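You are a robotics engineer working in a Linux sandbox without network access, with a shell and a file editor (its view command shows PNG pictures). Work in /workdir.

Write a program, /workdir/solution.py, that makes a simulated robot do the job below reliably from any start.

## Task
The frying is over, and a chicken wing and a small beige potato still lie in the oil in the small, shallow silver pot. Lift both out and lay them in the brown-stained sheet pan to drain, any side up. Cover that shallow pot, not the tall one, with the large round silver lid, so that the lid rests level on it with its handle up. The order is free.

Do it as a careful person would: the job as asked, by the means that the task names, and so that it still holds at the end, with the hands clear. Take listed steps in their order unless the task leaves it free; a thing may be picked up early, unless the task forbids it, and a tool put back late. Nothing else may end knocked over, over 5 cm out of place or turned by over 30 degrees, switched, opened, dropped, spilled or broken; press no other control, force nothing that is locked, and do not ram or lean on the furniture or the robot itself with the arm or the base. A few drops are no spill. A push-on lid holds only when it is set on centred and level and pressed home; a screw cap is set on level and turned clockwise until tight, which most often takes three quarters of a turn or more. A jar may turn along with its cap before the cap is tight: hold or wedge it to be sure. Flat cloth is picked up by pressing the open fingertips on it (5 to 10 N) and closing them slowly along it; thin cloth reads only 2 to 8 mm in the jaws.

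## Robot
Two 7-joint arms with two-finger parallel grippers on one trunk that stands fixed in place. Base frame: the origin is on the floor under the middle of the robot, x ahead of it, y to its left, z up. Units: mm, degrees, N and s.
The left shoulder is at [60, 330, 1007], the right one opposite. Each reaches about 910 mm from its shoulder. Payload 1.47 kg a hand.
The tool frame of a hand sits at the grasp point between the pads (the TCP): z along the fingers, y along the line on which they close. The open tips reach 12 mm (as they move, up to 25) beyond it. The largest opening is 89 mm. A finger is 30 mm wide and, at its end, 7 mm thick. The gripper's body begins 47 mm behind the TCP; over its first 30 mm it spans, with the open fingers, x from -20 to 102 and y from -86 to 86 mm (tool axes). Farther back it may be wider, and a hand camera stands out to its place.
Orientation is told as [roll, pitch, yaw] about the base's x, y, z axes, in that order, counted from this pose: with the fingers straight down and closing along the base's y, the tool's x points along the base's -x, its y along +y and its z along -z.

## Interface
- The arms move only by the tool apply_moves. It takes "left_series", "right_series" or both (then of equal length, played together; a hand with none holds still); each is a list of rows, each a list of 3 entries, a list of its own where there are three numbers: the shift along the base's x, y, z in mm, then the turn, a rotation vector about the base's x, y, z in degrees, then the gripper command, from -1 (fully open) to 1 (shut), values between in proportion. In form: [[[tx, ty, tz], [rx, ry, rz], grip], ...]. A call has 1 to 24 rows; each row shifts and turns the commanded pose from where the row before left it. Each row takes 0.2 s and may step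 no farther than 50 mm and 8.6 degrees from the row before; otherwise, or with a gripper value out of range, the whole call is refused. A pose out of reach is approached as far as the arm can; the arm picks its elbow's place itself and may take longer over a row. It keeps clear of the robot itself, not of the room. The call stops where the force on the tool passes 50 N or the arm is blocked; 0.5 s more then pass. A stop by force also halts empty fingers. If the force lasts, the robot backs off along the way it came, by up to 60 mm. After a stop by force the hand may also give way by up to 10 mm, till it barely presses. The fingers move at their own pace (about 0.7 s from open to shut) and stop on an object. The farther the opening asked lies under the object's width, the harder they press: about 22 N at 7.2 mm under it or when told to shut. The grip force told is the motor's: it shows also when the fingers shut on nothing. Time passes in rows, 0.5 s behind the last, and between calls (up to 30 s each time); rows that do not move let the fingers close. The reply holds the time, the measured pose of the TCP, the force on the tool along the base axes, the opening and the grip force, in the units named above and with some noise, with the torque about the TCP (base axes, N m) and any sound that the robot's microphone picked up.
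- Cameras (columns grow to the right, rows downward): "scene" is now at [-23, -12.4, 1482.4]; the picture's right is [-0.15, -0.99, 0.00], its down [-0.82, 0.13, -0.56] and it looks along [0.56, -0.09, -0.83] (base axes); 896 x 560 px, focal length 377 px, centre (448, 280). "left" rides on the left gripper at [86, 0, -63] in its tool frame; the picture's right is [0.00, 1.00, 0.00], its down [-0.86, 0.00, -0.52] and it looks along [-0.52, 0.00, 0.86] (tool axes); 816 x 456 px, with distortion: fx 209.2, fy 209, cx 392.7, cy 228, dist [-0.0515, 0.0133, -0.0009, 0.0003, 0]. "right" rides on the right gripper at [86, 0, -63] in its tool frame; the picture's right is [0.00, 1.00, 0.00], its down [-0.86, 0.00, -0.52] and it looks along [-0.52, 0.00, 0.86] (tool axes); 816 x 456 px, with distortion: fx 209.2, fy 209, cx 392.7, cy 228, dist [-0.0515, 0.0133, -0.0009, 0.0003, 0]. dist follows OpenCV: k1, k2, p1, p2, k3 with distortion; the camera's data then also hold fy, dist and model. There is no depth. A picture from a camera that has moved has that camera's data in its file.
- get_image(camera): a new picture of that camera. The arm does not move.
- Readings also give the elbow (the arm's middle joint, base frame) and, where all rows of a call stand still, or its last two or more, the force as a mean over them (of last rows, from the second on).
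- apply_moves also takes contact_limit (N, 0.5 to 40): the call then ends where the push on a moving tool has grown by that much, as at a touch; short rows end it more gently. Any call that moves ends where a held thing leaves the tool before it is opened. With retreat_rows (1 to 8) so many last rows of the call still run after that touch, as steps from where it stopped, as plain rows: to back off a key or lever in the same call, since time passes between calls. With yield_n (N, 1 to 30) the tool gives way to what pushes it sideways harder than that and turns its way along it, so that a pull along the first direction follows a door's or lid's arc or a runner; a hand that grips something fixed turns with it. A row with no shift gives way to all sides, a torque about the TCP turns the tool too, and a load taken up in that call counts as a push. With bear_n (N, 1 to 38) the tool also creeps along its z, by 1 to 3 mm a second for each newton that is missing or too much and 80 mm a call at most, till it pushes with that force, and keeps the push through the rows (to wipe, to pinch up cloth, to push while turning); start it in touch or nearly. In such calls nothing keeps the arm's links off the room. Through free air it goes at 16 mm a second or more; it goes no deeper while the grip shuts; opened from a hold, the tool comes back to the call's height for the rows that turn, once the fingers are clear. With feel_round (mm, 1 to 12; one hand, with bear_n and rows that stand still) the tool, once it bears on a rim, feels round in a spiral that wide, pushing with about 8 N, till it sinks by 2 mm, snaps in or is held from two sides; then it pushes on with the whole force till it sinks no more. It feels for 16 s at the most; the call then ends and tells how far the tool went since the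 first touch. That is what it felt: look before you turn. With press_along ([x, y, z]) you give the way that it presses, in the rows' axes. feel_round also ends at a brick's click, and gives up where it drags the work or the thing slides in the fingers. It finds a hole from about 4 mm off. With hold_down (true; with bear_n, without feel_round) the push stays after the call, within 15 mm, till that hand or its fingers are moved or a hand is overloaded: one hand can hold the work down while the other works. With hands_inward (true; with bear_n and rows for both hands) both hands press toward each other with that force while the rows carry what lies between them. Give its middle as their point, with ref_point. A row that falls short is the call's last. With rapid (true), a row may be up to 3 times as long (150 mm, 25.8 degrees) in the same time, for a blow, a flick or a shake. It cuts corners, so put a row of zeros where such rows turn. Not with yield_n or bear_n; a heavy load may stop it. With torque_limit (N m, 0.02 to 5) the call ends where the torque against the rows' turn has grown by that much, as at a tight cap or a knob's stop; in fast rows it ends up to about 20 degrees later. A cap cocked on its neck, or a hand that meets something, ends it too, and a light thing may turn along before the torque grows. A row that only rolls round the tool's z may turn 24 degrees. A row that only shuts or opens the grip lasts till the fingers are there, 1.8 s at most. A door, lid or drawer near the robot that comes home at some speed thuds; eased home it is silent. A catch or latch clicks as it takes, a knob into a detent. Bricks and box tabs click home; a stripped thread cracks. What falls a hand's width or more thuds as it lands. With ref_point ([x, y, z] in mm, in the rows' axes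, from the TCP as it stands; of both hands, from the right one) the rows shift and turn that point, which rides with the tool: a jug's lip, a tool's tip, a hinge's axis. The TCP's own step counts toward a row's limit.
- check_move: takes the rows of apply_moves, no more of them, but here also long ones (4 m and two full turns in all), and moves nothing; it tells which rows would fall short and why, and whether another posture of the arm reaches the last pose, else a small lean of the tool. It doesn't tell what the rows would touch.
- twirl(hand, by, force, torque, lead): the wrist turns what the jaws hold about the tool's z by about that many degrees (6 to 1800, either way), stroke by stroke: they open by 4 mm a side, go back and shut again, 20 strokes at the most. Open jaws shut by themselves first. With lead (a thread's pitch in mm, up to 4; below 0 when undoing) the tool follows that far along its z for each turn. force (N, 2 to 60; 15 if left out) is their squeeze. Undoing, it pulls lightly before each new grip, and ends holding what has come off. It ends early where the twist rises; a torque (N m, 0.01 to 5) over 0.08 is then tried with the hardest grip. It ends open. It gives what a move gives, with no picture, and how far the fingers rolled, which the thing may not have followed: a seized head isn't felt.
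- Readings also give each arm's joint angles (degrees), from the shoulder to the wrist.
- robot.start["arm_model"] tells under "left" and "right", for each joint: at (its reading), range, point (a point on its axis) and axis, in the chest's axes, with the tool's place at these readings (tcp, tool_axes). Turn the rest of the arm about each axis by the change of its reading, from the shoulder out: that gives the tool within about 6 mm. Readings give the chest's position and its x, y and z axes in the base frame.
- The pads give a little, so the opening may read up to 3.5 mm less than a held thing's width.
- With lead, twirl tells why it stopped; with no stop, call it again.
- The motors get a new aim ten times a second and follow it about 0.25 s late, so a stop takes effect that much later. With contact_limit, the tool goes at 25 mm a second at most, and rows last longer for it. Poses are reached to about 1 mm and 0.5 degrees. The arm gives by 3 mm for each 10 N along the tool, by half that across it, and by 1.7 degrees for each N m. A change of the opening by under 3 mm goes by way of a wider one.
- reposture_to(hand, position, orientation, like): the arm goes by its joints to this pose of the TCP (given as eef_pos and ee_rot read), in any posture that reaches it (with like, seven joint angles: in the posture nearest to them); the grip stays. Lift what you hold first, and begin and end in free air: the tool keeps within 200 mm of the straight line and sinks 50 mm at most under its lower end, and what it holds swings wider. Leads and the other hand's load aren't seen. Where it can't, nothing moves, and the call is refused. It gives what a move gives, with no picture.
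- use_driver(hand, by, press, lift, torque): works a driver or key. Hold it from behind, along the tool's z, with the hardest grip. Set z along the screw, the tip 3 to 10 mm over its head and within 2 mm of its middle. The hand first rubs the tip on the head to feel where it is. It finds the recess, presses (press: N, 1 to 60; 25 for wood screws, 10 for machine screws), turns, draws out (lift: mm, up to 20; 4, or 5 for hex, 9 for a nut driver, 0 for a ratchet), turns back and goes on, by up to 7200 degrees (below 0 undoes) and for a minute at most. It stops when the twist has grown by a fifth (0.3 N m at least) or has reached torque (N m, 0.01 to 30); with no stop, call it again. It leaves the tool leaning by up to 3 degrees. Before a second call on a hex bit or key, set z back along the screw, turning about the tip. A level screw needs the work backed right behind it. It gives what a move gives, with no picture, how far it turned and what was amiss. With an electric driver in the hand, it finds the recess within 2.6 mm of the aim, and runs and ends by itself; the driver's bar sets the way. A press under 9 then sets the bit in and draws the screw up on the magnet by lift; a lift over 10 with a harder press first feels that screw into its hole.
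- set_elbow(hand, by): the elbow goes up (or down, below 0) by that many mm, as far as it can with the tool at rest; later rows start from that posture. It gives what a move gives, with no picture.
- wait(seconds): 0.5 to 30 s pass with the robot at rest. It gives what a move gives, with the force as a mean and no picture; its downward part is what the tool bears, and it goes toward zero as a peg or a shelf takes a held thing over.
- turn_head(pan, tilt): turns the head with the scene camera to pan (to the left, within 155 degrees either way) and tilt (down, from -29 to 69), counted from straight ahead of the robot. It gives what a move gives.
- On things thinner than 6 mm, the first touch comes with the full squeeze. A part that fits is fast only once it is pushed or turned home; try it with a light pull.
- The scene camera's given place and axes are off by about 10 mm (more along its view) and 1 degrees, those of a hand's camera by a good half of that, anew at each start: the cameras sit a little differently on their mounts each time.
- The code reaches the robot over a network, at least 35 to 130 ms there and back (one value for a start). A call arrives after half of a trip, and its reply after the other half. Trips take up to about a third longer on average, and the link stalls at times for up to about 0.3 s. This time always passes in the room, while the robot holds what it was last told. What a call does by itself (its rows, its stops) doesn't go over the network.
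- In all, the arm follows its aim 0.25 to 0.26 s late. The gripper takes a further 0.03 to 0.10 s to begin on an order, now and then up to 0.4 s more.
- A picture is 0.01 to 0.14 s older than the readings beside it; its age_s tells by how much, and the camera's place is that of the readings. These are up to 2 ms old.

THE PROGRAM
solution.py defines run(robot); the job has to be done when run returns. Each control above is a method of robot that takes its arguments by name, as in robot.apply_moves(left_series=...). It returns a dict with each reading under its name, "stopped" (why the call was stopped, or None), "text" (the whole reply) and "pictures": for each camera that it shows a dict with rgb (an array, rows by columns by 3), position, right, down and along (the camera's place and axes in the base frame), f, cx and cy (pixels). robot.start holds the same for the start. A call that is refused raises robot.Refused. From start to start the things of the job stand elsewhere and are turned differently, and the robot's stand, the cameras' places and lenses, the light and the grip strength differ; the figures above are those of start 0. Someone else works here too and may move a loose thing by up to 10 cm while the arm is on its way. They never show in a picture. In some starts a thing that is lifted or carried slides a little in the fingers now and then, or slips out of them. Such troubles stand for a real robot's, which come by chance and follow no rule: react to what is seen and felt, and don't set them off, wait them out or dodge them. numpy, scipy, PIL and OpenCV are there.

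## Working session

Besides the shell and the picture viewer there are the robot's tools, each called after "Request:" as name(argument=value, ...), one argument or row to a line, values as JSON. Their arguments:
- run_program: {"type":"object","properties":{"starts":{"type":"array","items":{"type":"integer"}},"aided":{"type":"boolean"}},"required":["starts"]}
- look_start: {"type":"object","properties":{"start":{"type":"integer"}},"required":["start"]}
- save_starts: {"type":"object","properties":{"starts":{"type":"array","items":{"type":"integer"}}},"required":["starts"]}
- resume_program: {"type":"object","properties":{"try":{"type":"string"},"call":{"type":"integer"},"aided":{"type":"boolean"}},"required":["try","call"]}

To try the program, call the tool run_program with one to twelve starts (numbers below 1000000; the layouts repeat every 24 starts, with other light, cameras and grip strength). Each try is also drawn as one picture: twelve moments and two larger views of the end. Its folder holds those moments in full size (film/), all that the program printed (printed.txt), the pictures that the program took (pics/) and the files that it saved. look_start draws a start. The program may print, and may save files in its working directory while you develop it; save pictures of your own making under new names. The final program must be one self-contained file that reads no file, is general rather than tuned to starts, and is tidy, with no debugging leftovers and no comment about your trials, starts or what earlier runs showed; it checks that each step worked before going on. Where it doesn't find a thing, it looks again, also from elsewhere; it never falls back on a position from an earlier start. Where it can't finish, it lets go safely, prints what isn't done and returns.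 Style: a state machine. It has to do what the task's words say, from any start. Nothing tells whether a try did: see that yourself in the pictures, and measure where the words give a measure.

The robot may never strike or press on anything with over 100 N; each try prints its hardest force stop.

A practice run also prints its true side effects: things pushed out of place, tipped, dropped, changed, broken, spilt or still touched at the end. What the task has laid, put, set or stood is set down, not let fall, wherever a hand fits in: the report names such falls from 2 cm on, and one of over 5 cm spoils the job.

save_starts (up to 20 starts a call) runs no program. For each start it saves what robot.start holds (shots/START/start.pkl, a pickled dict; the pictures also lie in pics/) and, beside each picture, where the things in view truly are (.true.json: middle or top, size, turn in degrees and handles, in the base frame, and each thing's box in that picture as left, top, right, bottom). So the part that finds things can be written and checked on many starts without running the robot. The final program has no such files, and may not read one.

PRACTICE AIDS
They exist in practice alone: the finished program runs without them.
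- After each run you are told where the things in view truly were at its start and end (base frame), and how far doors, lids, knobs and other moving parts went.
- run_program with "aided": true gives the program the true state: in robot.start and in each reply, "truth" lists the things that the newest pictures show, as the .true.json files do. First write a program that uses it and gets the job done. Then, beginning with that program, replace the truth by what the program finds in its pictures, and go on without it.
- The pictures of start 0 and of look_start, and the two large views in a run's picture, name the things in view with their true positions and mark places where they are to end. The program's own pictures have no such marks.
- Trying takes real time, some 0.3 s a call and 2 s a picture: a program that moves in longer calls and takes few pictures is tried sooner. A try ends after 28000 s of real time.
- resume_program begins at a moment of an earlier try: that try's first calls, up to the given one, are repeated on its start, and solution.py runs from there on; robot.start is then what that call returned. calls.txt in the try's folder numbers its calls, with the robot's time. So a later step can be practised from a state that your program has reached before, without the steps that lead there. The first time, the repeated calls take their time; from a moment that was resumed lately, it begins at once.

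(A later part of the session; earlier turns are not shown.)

View /workdir/v.png

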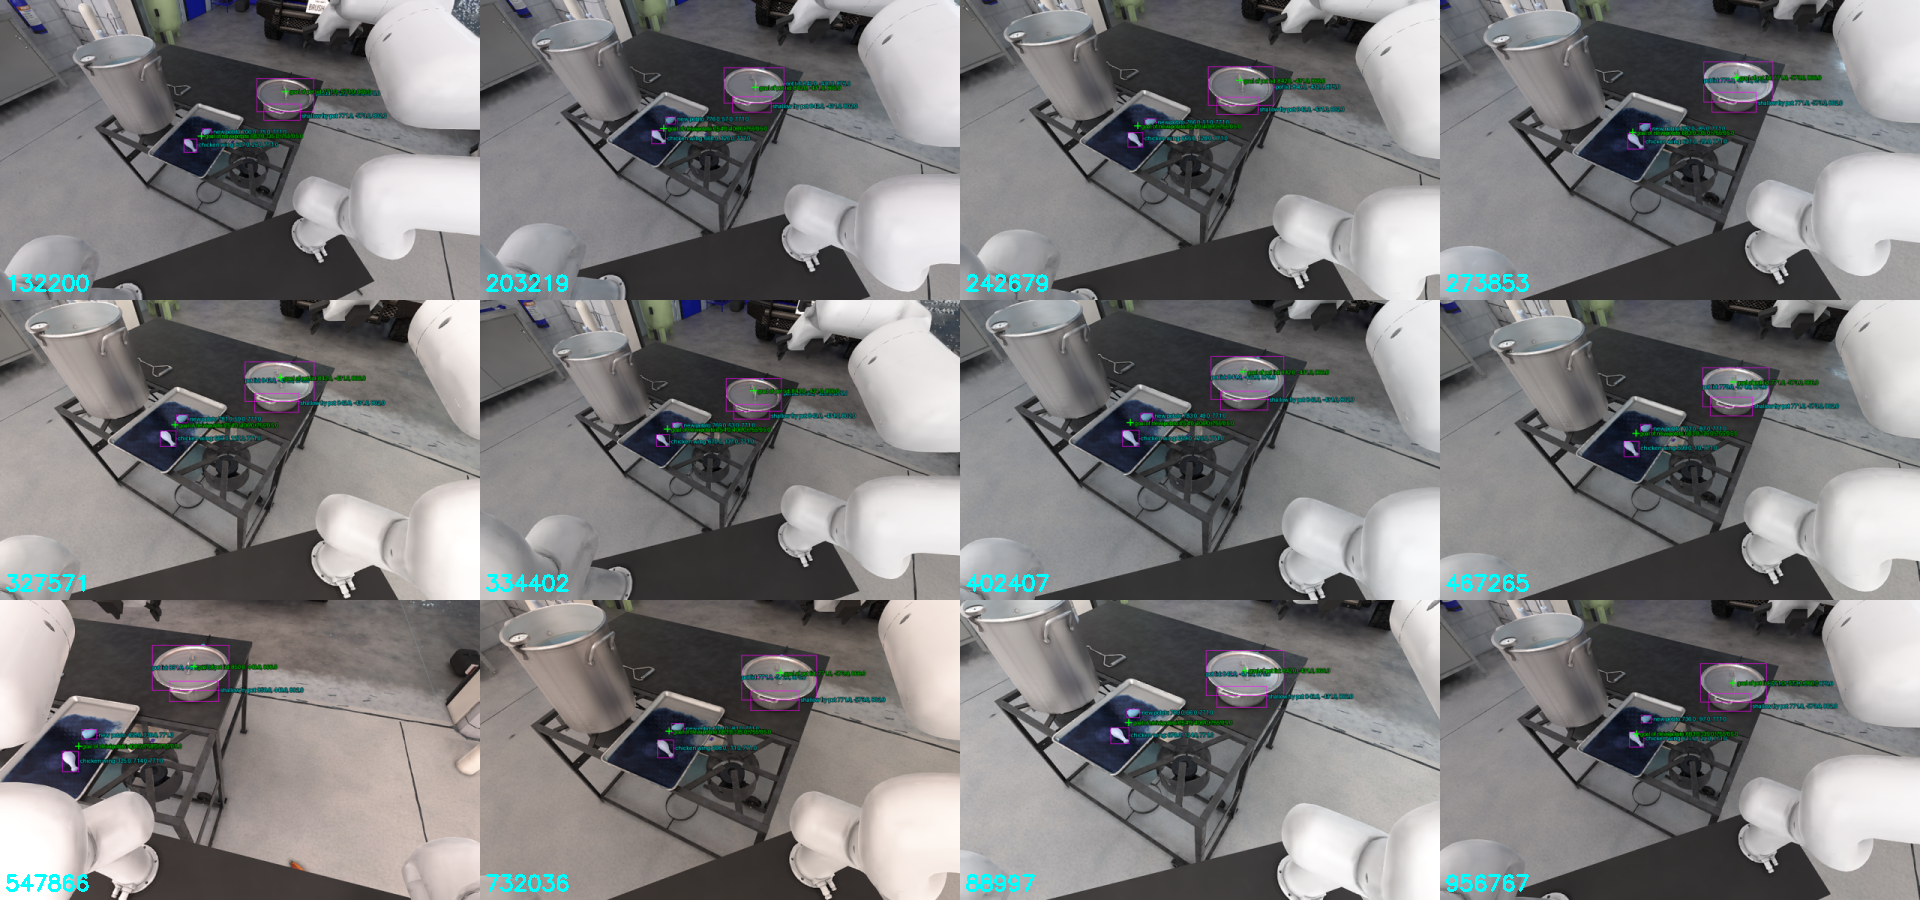

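Request:
run_program(
  starts=[673957,800984,614811,293531,788382,780355,164897,770879,904305,220046,728530,404021],
  aided=false,
)

```text
start 673957: the program ran to its end; ended at 197 s after 129 calls; force stops 0; side effects: none; picture: runs/046_start673957/film.png
truly, at the start (base frame, mm): stained sheet pan top [683.0, -35.0, 755.0], turned -135.0 degrees; new potato middle [803.0, -611.0, 771.0], turned -135.0 degrees; pot lid middle [281.0, -224.0, 775.0], turned 137.0 degrees; shallow fry pot middle [771.0, -573.0, 802.0], turned -45.0 degrees
truly, at the end (base frame, mm): chicken wing middle [613.0, -18.0, 771.0], turned -152.0 degrees; stained sheet pan top [683.0, -35.0, 755.0], turned -135.0 degrees; new potato middle [716.0, -94.0, 771.0], turned -62.0 degrees; pot lid middle [769.0, -574.0, 875.0], turned 161.0 degrees; shallow fry pot middle [771.0, -573.0, 802.0], turned -45.0 degrees
truly, parts that move: yellow lighter trigger slides from 0 (shut) to 9 (open) mm: -0 at the start, -0 to -0 on the way, -0 at the end
done

start 800984: the program ran to its end; ended at 198 s after 132 calls; force stops 0; side effects: none; picture: runs/046_start800984/film.png
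truly, at the start (base frame, mm): chicken wing middle [738.0, -544.0, 772.0], turned -135.0 degrees; stained sheet pan top [683.0, -35.0, 755.0], turned -135.0 degrees; new potato middle [803.0, -610.0, 771.0], turned -135.0 degrees; pot lid middle [327.0, -327.0, 775.0], turned 126.0 degrees; shallow fry pot middle [771.0, -573.0, 802.0], turned -45.0 degrees; stained sheet pan middle [683.0, -35.0, 765.0], turned -134.0 degrees
truly, at the end (base frame, mm): chicken wing middle [601.0, -4.0, 771.0], turned -154.0 degrees; stained sheet pan top [683.0, -35.0, 755.0], turned -135.0 degrees; new potato middle [704.0, -81.0, 771.0], turned -61.0 degrees; pot lid middle [770.0, -572.0, 875.0], turned 161.0 degrees; shallow fry pot middle [771.0, -573.0, 802.0], turned -45.0 degrees
truly, parts that move: yellow lighter trigger slides from 0 (shut) to 9 (open) mm: -0 at the start, -0 to -0 on the way, -0 at the end; thermometer spring clip turns from -8 (shut) to 30 (open) degrees: -5.7 at the start, -5.7 to -5.7 on the way, -5.7 at the end
done

start 614811: the program ran to its end; ended at 200 s after 129 calls; force stops 0; side effects: none; picture: runs/046_start614811/film.png
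truly, at the start (base frame, mm): stained sheet pan top [718.0, 0.0, 755.0], turned -135.0 degrees; new potato middle [838.0, -575.0, 771.0], turned -135.0 degrees; pot lid middle [371.0, -153.0, 775.0], turned -46.0 degrees; shallow fry pot middle [806.0, -537.0, 802.0], turned -45.0 degrees; stained sheet pan middle [718.0, 0.0, 765.0], turned -134.0 degrees
truly, at the end (base frame, mm): chicken wing middle [637.0, 18.0, 771.0], turned -152.0 degrees; stained sheet pan top [718.0, 0.0, 755.0], turned -135.0 degrees; new potato middle [740.0, -63.0, 771.0], turned -63.0 degrees; pot lid middle [808.0, -536.0, 875.0], turned -15.0 degrees; shallow fry pot middle [806.0, -537.0, 802.0], turned -45.0 degrees
truly, parts that move: yellow lighter trigger slides from 0 (shut) to 9 (open) mm: -0 at the start, -0 to -0 on the way, -0 at the end; thermometer spring clip turns from -8 (shut) to 30 (open) degrees: -5.7 at the start, -5.7 to -5.7 on the way, -5.7 at the end
done

start 293531: the program ran to its end; ended at 207 s after 130 calls; force stops 0; side effects: none; picture: runs/046_start293531/film.png
truly, at the start (base frame, mm): stained sheet pan top [754.0, 106.0, 755.0], turned -135.0 degrees; new potato middle [873.0, -469.0, 771.0], turned -135.0 degrees; pot lid middle [484.0, -232.0, 775.0], turned -34.0 degrees; shallow fry pot middle [842.0, -431.0, 802.0], turned -45.0 degrees
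truly, at the end (base frame, mm): chicken wing middle [669.0, 125.0, 771.0], turned -149.0 degrees; stained sheet pan top [754.0, 106.0, 755.0], turned -135.0 degrees; new potato middle [793.0, 61.0, 771.0], turned -64.0 degrees; pot lid middle [842.0, -431.0, 875.0], turned -8.0 degrees; shallow fry pot middle [842.0, -431.0, 802.0], turned -45.0 degrees
truly, parts that move: yellow lighter trigger slides from 0 (shut) to 9 (open) mm: -0 at the start, -0 to -0 on the way, -0 at the end; thermometer spring clip turns from -8 (shut) to 30 (open) degrees: -5.7 at the start, -5.7 to -5.7 on the way, -5.7 at the end
done

start 788382: the program ran to its end; ended at 209 s after 132 calls; force stops 0; side effects: none; picture: runs/046_start788382/film.png
truly, at the start (base frame, mm): stained sheet pan top [754.0, 106.0, 755.0], turned -135.0 degrees; new potato middle [873.0, -469.0, 771.0], turned -135.0 degrees; pot lid middle [389.0, -68.0, 775.0], turned -58.0 degrees; shallow fry pot middle [842.0, -431.0, 802.0], turned -45.0 degrees; stained sheet pan middle [754.0, 106.0, 765.0], turned -134.0 degrees
truly, at the end (base frame, mm): chicken wing middle [673.0, 122.0, 771.0], turned -149.0 degrees; stained sheet pan top [754.0, 106.0, 755.0], turned -135.0 degrees; new potato middle [783.0, 50.0, 771.0], turned -65.0 degrees; pot lid middle [844.0, -432.0, 875.0], turned 172.0 degrees; shallow fry pot middle [842.0, -431.0, 802.0], turned -45.0 degrees
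truly, parts that move: yellow lighter trigger slides from 0 (shut) to 9 (open) mm: -0 at the start, -0 to -0 on the way, -0 at the end; thermometer spring clip turns from -8 (shut) to 30 (open) degrees: -5.7 at the start, -5.7 to -5.7 on the way, -5.7 at the end
done

start 780355: the program ran to its end; ended at 208 s after 132 calls; force stops 0; side effects: none; picture: runs/046_start780355/film.png
truly, at the start (base frame, mm): stained sheet pan top [754.0, 106.0, 755.0], turned -135.0 degrees; new potato middle [873.0, -469.0, 771.0], turned -135.0 degrees; pot lid middle [396.0, -55.0, 775.0], turned 129.0 degrees; shallow fry pot middle [842.0, -431.0, 802.0], turned -45.0 degrees
truly, at the end (base frame, mm): chicken wing middle [672.0, 122.0, 771.0], turned -150.0 degrees; stained sheet pan top [754.0, 106.0, 755.0], turned -135.0 degrees; new potato middle [778.0, 57.0, 771.0], turned -65.0 degrees; pot lid middle [843.0, -431.0, 875.0], turned 173.0 degrees; shallow fry pot middle [842.0, -431.0, 802.0], turned -45.0 degrees
truly, parts that move: yellow lighter trigger slides from 0 (shut) to 9 (open) mm: -0 at the start, -0 to -0 on the way, -0 at the end
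done

start 164897: the program ran to its end; ended at 205 s after 134 calls; force stops 0; side effects: none; picture: runs/046_start164897/film.png
truly, at the start (base frame, mm): stained sheet pan top [754.0, 106.0, 755.0], turned -135.0 degrees; new potato middle [873.0, -469.0, 771.0], turned -135.0 degrees; pot lid middle [444.0, -187.0, 775.0], turned 85.0 degrees; shallow fry pot middle [842.0, -431.0, 802.0], turned -45.0 degrees
truly, at the end (base frame, mm): chicken wing middle [679.0, 114.0, 772.0], turned -150.0 degrees; stained sheet pan top [754.0, 106.0, 755.0], turned -135.0 degrees; new potato middle [785.0, 52.0, 771.0], turned -65.0 degrees; pot lid middle [842.0, -432.0, 875.0], turned -7.0 degrees; shallow fry pot middle [842.0, -431.0, 802.0], turned -45.0 degrees
truly, parts that move: yellow lighter trigger slides from 0 (shut) to 9 (open) mm: -0 at the start, -0 to -0 on the way, -0 at the end; thermometer spring clip turns from -8 (shut) to 30 (open) degrees: -5.7 at the start, -5.7 to -5.7 on the way, -5.7 at the end
done

start 770879: the program ran to its end; ended at 214 s after 132 calls; force stops 0; side effects: none; picture: runs/046_start770879/film.png
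truly, at the start (base frame, mm): stained sheet pan top [754.0, 106.0, 755.0], turned -135.0 degrees; new potato middle [873.0, -469.0, 771.0], turned -135.0 degrees; pot lid middle [379.0, -177.0, 775.0], turned 60.0 degrees; shallow fry pot middle [842.0, -431.0, 802.0], turned -45.0 degrees
truly, at the end (base frame, mm): chicken wing middle [666.0, 131.0, 771.0], turned -149.0 degrees; stained sheet pan top [754.0, 106.0, 755.0], turned -135.0 degrees; new potato middle [777.0, 56.0, 771.0], turned -65.0 degrees; pot lid middle [844.0, -430.0, 875.0], turned 173.0 degrees; shallow fry pot middle [842.0, -431.0, 802.0], turned -45.0 degrees
truly, parts that move: yellow lighter trigger slides from 0 (shut) to 9 (open) mm: -0 at the start, -0 to -0 on the way, -0 at the end
done

start 904305: the program ran to its end; ended at 221 s after 140 calls; force stops 0; side effects: none; picture: runs/046_start904305/film.png
truly, at the start (base frame, mm): stained sheet pan top [683.0, -35.0, 755.0], turned -135.0 degrees; new potato middle [803.0, -611.0, 771.0], turned -135.0 degrees; pot lid middle [315.0, -228.0, 775.0], turned 128.0 degrees; shallow fry pot middle [771.0, -573.0, 802.0], turned -45.0 degrees; stained sheet pan middle [683.0, -35.0, 765.0], turned -134.0 degrees
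truly, at the end (base frame, mm): chicken wing middle [596.0, -5.0, 771.0], turned -155.0 degrees; stained sheet pan top [683.0, -35.0, 755.0], turned -135.0 degrees; new potato middle [707.0, -77.0, 771.0], turned -56.0 degrees; pot lid middle [772.0, -572.0, 875.0], turned 161.0 degrees; shallow fry pot middle [771.0, -573.0, 802.0], turned -45.0 degrees
truly, parts that move: yellow lighter trigger slides from 0 (shut) to 9 (open) mm: -0 at the start, -0 to -0 on the way, -0 at the end; thermometer spring clip turns from -8 (shut) to 30 (open) degrees: -5.7 at the start, -5.7 to -5.7 on the way, -5.7 at the end
done

start 220046: the program ran to its end; ended at 252 s after 154 calls; force stops 0; side effects: none; picture: runs/046_start220046/film.png
truly, at the start (base frame, mm): stained sheet pan top [707.0, 328.0, 755.0], turned 43.0 degrees; new potato middle [944.0, -327.0, 771.0], turned -135.0 degrees; pot lid middle [508.0, -41.0, 775.0], turned 111.0 degrees; shallow fry pot middle [912.0, -290.0, 802.0], turned -45.0 degrees; stained sheet pan middle [707.0, 328.0, 765.0], turned 45.0 degrees
truly, at the end (base frame, mm): chicken wing middle [744.0, 194.0, 771.0], turned -159.0 degrees; stained sheet pan top [707.0, 328.0, 755.0], turned 43.0 degrees; new potato middle [682.0, 260.0, 771.0], turned -44.0 degrees; pot lid middle [911.0, -295.0, 875.0], turned 2.0 degrees; shallow fry pot middle [909.0, -293.0, 802.0], turned -50.0 degrees
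truly, parts that move: yellow lighter trigger slides from 0 (shut) to 9 (open) mm: -0 at the start, -0 to -0 on the way, -0 at the end
done

start 728530: the program ran to its end; ended at 207 s after 133 calls; force stops 0; side effects: none; picture: runs/046_start728530/film.png
truly, at the start (base frame, mm): stained sheet pan top [754.0, 106.0, 755.0], turned -135.0 degrees; new potato middle [873.0, -469.0, 771.0], turned -135.0 degrees; pot lid middle [395.0, -102.0, 775.0], turned -109.0 degrees; shallow fry pot middle [842.0, -431.0, 802.0], turned -45.0 degrees; stained sheet pan middle [754.0, 106.0, 765.0], turned -134.0 degrees
truly, at the end (base frame, mm): chicken wing middle [667.0, 127.0, 771.0], turned -149.0 degrees; stained sheet pan top [754.0, 106.0, 755.0], turned -135.0 degrees; new potato middle [781.0, 53.0, 771.0], turned -65.0 degrees; pot lid middle [839.0, -431.0, 875.0], turned -7.0 degrees; shallow fry pot middle [842.0, -431.0, 802.0], turned -45.0 degrees
truly, parts that move: yellow lighter trigger slides from 0 (shut) to 9 (open) mm: -0 at the start, -0 to -0 on the way, -0 at the end
done

start 404021: the program ran to its end; ended at 202 s after 130 calls; force stops 0; side effects: none; picture: runs/046_start404021/film.png
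truly, at the start (base frame, mm): stained sheet pan top [754.0, 106.0, 755.0], turned -135.0 degrees; new potato middle [873.0, -469.0, 771.0], turned -135.0 degrees; pot lid middle [373.0, -110.0, 775.0], turned -61.0 degrees; shallow fry pot middle [842.0, -431.0, 802.0], turned -45.0 degrees; stained sheet pan middle [754.0, 106.0, 765.0], turned -134.0 degrees
truly, at the end (base frame, mm): chicken wing middle [684.0, 125.0, 771.0], turned -127.0 degrees; stained sheet pan top [754.0, 106.0, 755.0], turned -135.0 degrees; new potato middle [777.0, 44.0, 771.0], turned -60.0 degrees; pot lid middle [841.0, -432.0, 875.0], turned 173.0 degrees; shallow fry pot middle [842.0, -431.0, 802.0], turned -45.0 degrees
truly, parts that move: yellow lighter trigger slides from 0 (shut) to 9 (open) mm: -0 at the start, -0 to -0 on the way, -0 at the end; thermometer spring clip turns from -8 (shut) to 30 (open) degrees: -5.7 at the start, -5.7 to -5.7 on the way, -5.7 at the end
done
```

Request:
run_program(
  starts=[577486,844767,746280,480645,289132,215776,983431,605972,156594,575809,772140,686594],
  aided=false,
)

```text
start 577486: the program ran to its end; ended at 207 s after 131 calls; force stops 0; side effects: none; picture: runs/047_start577486/film.png
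truly, at the start (base frame, mm): chicken wing middle [808.0, -402.0, 772.0], turned -135.0 degrees; stained sheet pan top [754.0, 106.0, 755.0], turned -135.0 degrees; new potato middle [873.0, -469.0, 771.0], turned -135.0 degrees; pot lid middle [358.0, -147.0, 775.0], turned 62.0 degrees; shallow fry pot middle [842.0, -431.0, 802.0], turned -45.0 degrees
truly, at the end (base frame, mm): chicken wing middle [685.0, 120.0, 772.0], turned -127.0 degrees; stained sheet pan top [754.0, 106.0, 755.0], turned -135.0 degrees; new potato middle [784.0, 48.0, 771.0], turned -65.0 degrees; pot lid middle [840.0, -431.0, 875.0], turned 172.0 degrees; shallow fry pot middle [842.0, -431.0, 802.0], turned -45.0 degrees
truly, parts that move: yellow lighter trigger slides from 0 (shut) to 9 (open) mm: -0 at the start, -0 to -0 on the way, -0 at the end; thermometer spring clip turns from -8 (shut) to 30 (open) degrees: -5.7 at the start, -5.7 to -5.7 on the way, -5.7 at the end
done

start 844767: the program ran to its end; ended at 204 s after 132 calls; force stops 0; side effects: none; picture: runs/047_start844767/film.png
truly, at the start (base frame, mm): stained sheet pan top [754.0, 106.0, 755.0], turned -135.0 degrees; new potato middle [873.0, -469.0, 771.0], turned -135.0 degrees; pot lid middle [364.0, -146.0, 775.0], turned 66.0 degrees; shallow fry pot middle [842.0, -431.0, 802.0], turned -45.0 degrees
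truly, at the end (base frame, mm): chicken wing middle [673.0, 118.0, 771.0], turned -156.0 degrees; stained sheet pan top [754.0, 106.0, 755.0], turned -135.0 degrees; new potato middle [781.0, 54.0, 771.0], turned -65.0 degrees; pot lid middle [843.0, -430.0, 875.0], turned 173.0 degrees; shallow fry pot middle [842.0, -431.0, 802.0], turned -45.0 degrees
truly, parts that move: yellow lighter trigger slides from 0 (shut) to 9 (open) mm: -0 at the start, -0 to -0 on the way, -0 at the end
done

start 746280: the program ran to its end; ended at 209 s after 130 calls; force stops 0; side effects: none; picture: runs/047_start746280/film.png
truly, at the start (base frame, mm): stained sheet pan top [718.0, 0.0, 755.0], turned -135.0 degrees; new potato middle [838.0, -575.0, 771.0], turned -135.0 degrees; pot lid middle [316.0, -210.0, 775.0], turned -64.0 degrees; shallow fry pot middle [806.0, -537.0, 802.0], turned -45.0 degrees
truly, at the end (base frame, mm): chicken wing middle [634.0, 31.0, 771.0], turned -148.0 degrees; stained sheet pan top [718.0, 0.0, 755.0], turned -135.0 degrees; new potato middle [730.0, -58.0, 771.0], turned -61.0 degrees; pot lid middle [802.0, -536.0, 875.0], turned -16.0 degrees; shallow fry pot middle [806.0, -537.0, 802.0], turned -45.0 degrees
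truly, parts that move: yellow lighter trigger slides from 0 (shut) to 9 (open) mm: -0 at the start, -0 to -0 on the way, -0 at the end; thermometer spring clip turns from -8 (shut) to 30 (open) degrees: -5.7 at the start, -5.7 to -5.7 on the way, -5.7 at the end
done

start 480645: the program ran to its end; ended at 204 s after 130 calls; force stops 0; side effects: none; picture: runs/047_start480645/film.png
truly, at the start (base frame, mm): stained sheet pan top [754.0, 106.0, 755.0], turned -135.0 degrees; new potato middle [873.0, -469.0, 771.0], turned -135.0 degrees; pot lid middle [524.0, -242.0, 775.0], turned -132.0 degrees; shallow fry pot middle [842.0, -431.0, 802.0], turned -45.0 degrees
truly, at the end (base frame, mm): chicken wing middle [687.0, 117.0, 771.0], turned -128.0 degrees; stained sheet pan top [754.0, 106.0, 755.0], turned -135.0 degrees; new potato middle [797.0, 52.0, 771.0], turned -66.0 degrees; pot lid middle [839.0, -431.0, 875.0], turned -8.0 degrees; shallow fry pot middle [842.0, -431.0, 802.0], turned -45.0 degrees
truly, parts that move: yellow lighter trigger slides from 0 (shut) to 9 (open) mm: -0 at the start, -0 to -0 on the way, -0 at the end; thermometer spring clip turns from -8 (shut) to 30 (open) degrees: -5.7 at the start, -5.7 to -5.7 on the way, -5.7 at the end
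done

start 289132: the program ran to its end; ended at 219 s after 140 calls; force stops 0; side effects: none; picture: runs/047_start289132/film.png
truly, at the start (base frame, mm): stained sheet pan top [408.0, 758.0, 755.0], turned -90.0 degrees; new potato middle [899.0, 436.0, 771.0], turned -90.0 degrees; pot lid middle [442.0, 305.0, 775.0], turned -56.0 degrees; shallow fry pot middle [850.0, 440.0, 802.0], turned 0.0 degrees; stained sheet pan middle [408.0, 758.0, 765.0], turned -89.0 degrees
truly, at the end (base frame, mm): chicken wing middle [327.0, 713.0, 771.0], turned -115.0 degrees; stained sheet pan top [408.0, 758.0, 755.0], turned -90.0 degrees; new potato middle [461.0, 726.0, 771.0], turned -25.0 degrees; pot lid middle [850.0, 440.0, 875.0], turned -172.0 degrees; shallow fry pot middle [850.0, 440.0, 802.0], turned 0.0 degrees
truly, parts that move: yellow lighter trigger slides from 0 (shut) to 9 (open) mm: -0 at the start, -0 to -0 on the way, -0 at the end
done

start 215776: the program ran to its end; ended at 214 s after 132 calls; force stops 0; side effects: none; picture: runs/047_start215776/film.png
truly, at the start (base frame, mm): stained sheet pan top [754.0, 106.0, 755.0], turned -135.0 degrees; new potato middle [873.0, -469.0, 771.0], turned -135.0 degrees; pot lid middle [429.0, -163.0, 775.0], turned -81.0 degrees; shallow fry pot middle [842.0, -431.0, 802.0], turned -45.0 degrees
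truly, at the end (base frame, mm): chicken wing middle [669.0, 127.0, 771.0], turned -152.0 degrees; stained sheet pan top [754.0, 106.0, 755.0], turned -135.0 degrees; new potato middle [781.0, 52.0, 771.0], turned -66.0 degrees; pot lid middle [842.0, -432.0, 875.0], turned 173.0 degrees; shallow fry pot middle [842.0, -431.0, 802.0], turned -45.0 degrees
truly, parts that move: yellow lighter trigger slides from 0 (shut) to 9 (open) mm: -0 at the start, -0 to -0 on the way, -0 at the end
done

start 983431: the program ran to its end; ended at 221 s after 144 calls; force stops 0; side effects: none; picture: runs/047_start983431/film.png
truly, at the start (base frame, mm): chicken wing middle [738.0, -544.0, 772.0], turned -135.0 degrees; stained sheet pan top [683.0, -35.0, 755.0], turned -135.0 degrees; new potato middle [803.0, -611.0, 771.0], turned -135.0 degrees; pot lid middle [292.0, -249.0, 775.0], turned 86.0 degrees; shallow fry pot middle [771.0, -573.0, 802.0], turned -45.0 degrees
truly, at the end (base frame, mm): chicken wing middle [610.0, -23.0, 771.0], turned -155.0 degrees; stained sheet pan top [683.0, -35.0, 755.0], turned -135.0 degrees; new potato middle [713.0, -86.0, 771.0], turned -54.0 degrees; pot lid middle [771.0, -572.0, 875.0], turned -19.0 degrees; shallow fry pot middle [771.0, -573.0, 802.0], turned -45.0 degrees
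truly, parts that move: yellow lighter trigger slides from 0 (shut) to 9 (open) mm: -0 at the start, -0 to -0 on the way, -0 at the end; thermometer spring clip turns from -8 (shut) to 30 (open) degrees: -5.7 at the start, -5.7 to -5.7 on the way, -5.7 at the end
done

start 605972: the program ran to its end; ended at 202 s after 132 calls; force stops 0; side effects: none; picture: runs/047_start605972/film.png
truly, at the start (base frame, mm): stained sheet pan top [754.0, 106.0, 755.0], turned -135.0 degrees; new potato middle [873.0, -469.0, 771.0], turned -135.0 degrees; pot lid middle [349.0, -123.0, 775.0], turned -175.0 degrees; shallow fry pot middle [842.0, -431.0, 802.0], turned -45.0 degrees
truly, at the end (base frame, mm): chicken wing middle [673.0, 133.0, 771.0], turned -128.0 degrees; stained sheet pan top [754.0, 106.0, 755.0], turned -135.0 degrees; new potato middle [775.0, 57.0, 771.0], turned -64.0 degrees; pot lid middle [843.0, -429.0, 875.0], turned -7.0 degrees; shallow fry pot middle [842.0, -431.0, 802.0], turned -45.0 degrees
truly, parts that move: yellow lighter trigger slides from 0 (shut) to 9 (open) mm: -0 at the start, -0 to -0 on the way, -0 at the end; thermometer spring clip turns from -8 (shut) to 30 (open) degrees: -5.7 at the start, -5.7 to -5.7 on the way, -5.7 at the end
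done

start 156594: the program ran to its end; ended at 243 s after 155 calls; force stops 0; side effects: none; picture: runs/047_start156594/film.png
truly, at the start (base frame, mm): stained sheet pan top [408.0, 758.0, 755.0], turned -90.0 degrees; new potato middle [899.0, 436.0, 771.0], turned -90.0 degrees; pot lid middle [448.0, 309.0, 775.0], turned 12.0 degrees; shallow fry pot middle [850.0, 440.0, 802.0], turned 0.0 degrees; stained sheet pan middle [408.0, 758.0, 765.0], turned -89.0 degrees
truly, at the end (base frame, mm): chicken wing middle [357.0, 712.0, 771.0], turned -127.0 degrees; stained sheet pan top [408.0, 758.0, 755.0], turned -90.0 degrees; new potato middle [466.0, 725.0, 771.0], turned -32.0 degrees; pot lid middle [851.0, 440.0, 875.0], turned -172.0 degrees; shallow fry pot middle [850.0, 440.0, 802.0], turned 0.0 degrees
truly, parts that move: yellow lighter trigger slides from 0 (shut) to 9 (open) mm: -0 at the start, -0 to -0 on the way, -0 at the end
done

start 575809: the program ran to its end; ended at 207 s after 129 calls; force stops 0; side effects: none; picture: runs/047_start575809/film.png
truly, at the start (base frame, mm): stained sheet pan top [754.0, 106.0, 755.0], turned -135.0 degrees; new potato middle [873.0, -469.0, 771.0], turned -135.0 degrees; pot lid middle [375.0, -155.0, 775.0], turned -37.0 degrees; shallow fry pot middle [842.0, -431.0, 802.0], turned -45.0 degrees
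truly, at the end (base frame, mm): chicken wing middle [670.0, 123.0, 771.0], turned -143.0 degrees; stained sheet pan top [754.0, 106.0, 755.0], turned -135.0 degrees; new potato middle [769.0, 48.0, 771.0], turned -65.0 degrees; pot lid middle [842.0, -431.0, 875.0], turned -7.0 degrees; shallow fry pot middle [842.0, -431.0, 802.0], turned -45.0 degrees
truly, parts that move: yellow lighter trigger slides from 0 (shut) to 9 (open) mm: -0 at the start, -0 to -0 on the way, -0 at the end; thermometer spring clip turns from -8 (shut) to 30 (open) degrees: -5.7 at the start, -5.7 to -5.7 on the way, -5.7 at the end
done

start 772140: the program ran to its end; ended at 217 s after 142 calls; force stops 0; side effects: none; picture: runs/047_start772140/film.png
truly, at the start (base frame, mm): chicken wing middle [738.0, -544.0, 772.0], turned -135.0 degrees; stained sheet pan top [683.0, -35.0, 755.0], turned -135.0 degrees; new potato middle [803.0, -610.0, 771.0], turned -135.0 degrees; pot lid middle [320.0, -272.0, 775.0], turned -26.0 degrees; shallow fry pot middle [771.0, -573.0, 802.0], turned -45.0 degrees; stained sheet pan middle [683.0, -35.0, 765.0], turned -134.0 degrees
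truly, at the end (base frame, mm): chicken wing middle [600.0, -2.0, 771.0], turned -154.0 degrees; stained sheet pan top [683.0, -35.0, 755.0], turned -135.0 degrees; new potato middle [704.0, -82.0, 771.0], turned -60.0 degrees; pot lid middle [770.0, -572.0, 875.0], turned -19.0 degrees; shallow fry pot middle [771.0, -573.0, 802.0], turned -45.0 degrees
truly, parts that move: yellow lighter trigger slides from 0 (shut) to 9 (open) mm: -0 at the start, -0 to -0 on the way, -0 at the end; thermometer spring clip turns from -8 (shut) to 30 (open) degrees: -5.7 at the start, -5.7 to -5.7 on the way, -5.7 at the end
done

start 686594: the program ran to its end; ended at 227 s after 142 calls; force stops 0; side effects: none; picture: runs/047_start686594/film.png
truly, at the start (base frame, mm): stained sheet pan top [683.0, -35.0, 755.0], turned -135.0 degrees; new potato middle [803.0, -610.0, 771.0], turned -135.0 degrees; pot lid middle [342.0, -243.0, 775.0], turned -52.0 degrees; shallow fry pot middle [771.0, -573.0, 802.0], turned -45.0 degrees
truly, at the end (base frame, mm): chicken wing middle [599.0, -3.0, 771.0], turned -155.0 degrees; stained sheet pan top [683.0, -35.0, 755.0], turned -135.0 degrees; new potato middle [704.0, -82.0, 771.0], turned -54.0 degrees; pot lid middle [773.0, -573.0, 875.0], turned -19.0 degrees; shallow fry pot middle [771.0, -573.0, 802.0], turned -45.0 degrees
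truly, parts that move: yellow lighter trigger slides from 0 (shut) to 9 (open) mm: -0 at the start, -0 to -0 on the way, -0 at the end; thermometer spring clip turns from -8 (shut) to 30 (open) degrees: -5.7 at the start, -5.7 to -5.7 on the way, -5.7 at the end
done
```

```bash
cd /workdir && md5sum solution.py runs/045_start242679/solution.py runs/046_start673957/solution.py runs/047_start686594/solution.py && cat runs/04[567]_*/printed.txt | sort | uniq -c; grep -n -i "open(\|pickle\|truth\|debug\|trial\|TODO" solution.py; python - <<'EOF'
import glob,cv2,numpy as np
ims=[]
for d in sorted(glob.glob('runs/04[67]_*')):
    im=cv2.imread(d+'/film.png')[600:1000,:640]; im=cv2.resize(im[10:330,60:560],(320,205),interpolation=cv2.INTER_AREA)
    cv2.putText(im,d.split('start')[1],(5,198),0,.55,(0,255,255),2); ims.append(im)
cv2.imwrite('v.png',np.vstack([np.hstack(ims[i:i+6]) for i in range(0,24,6)]))
EOF
```

```text
79f96d822e401b4bf37859417c6cf07e  solution.py
79f96d822e401b4bf37859417c6cf07e  runs/045_start242679/solution.py
79f96d822e401b4bf37859417c6cf07e  runs/046_start673957/solution.py
79f96d822e401b4bf37859417c6cf07e  runs/047_start686594/solution.py
     36 done
```

View /workdir/v.png

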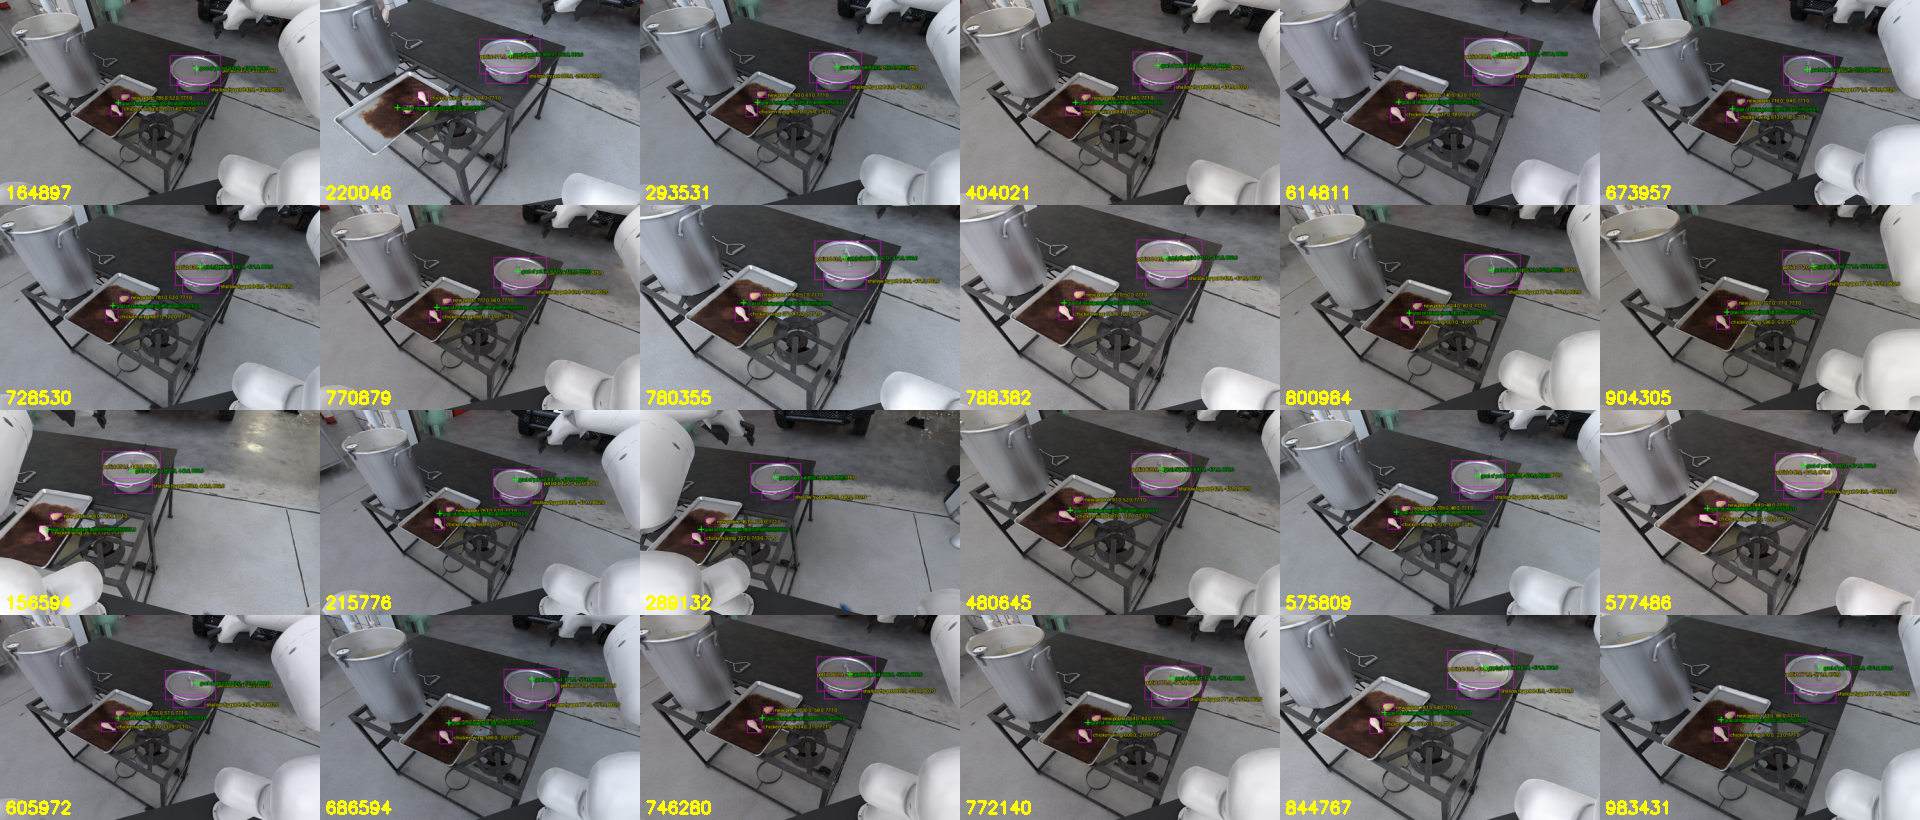

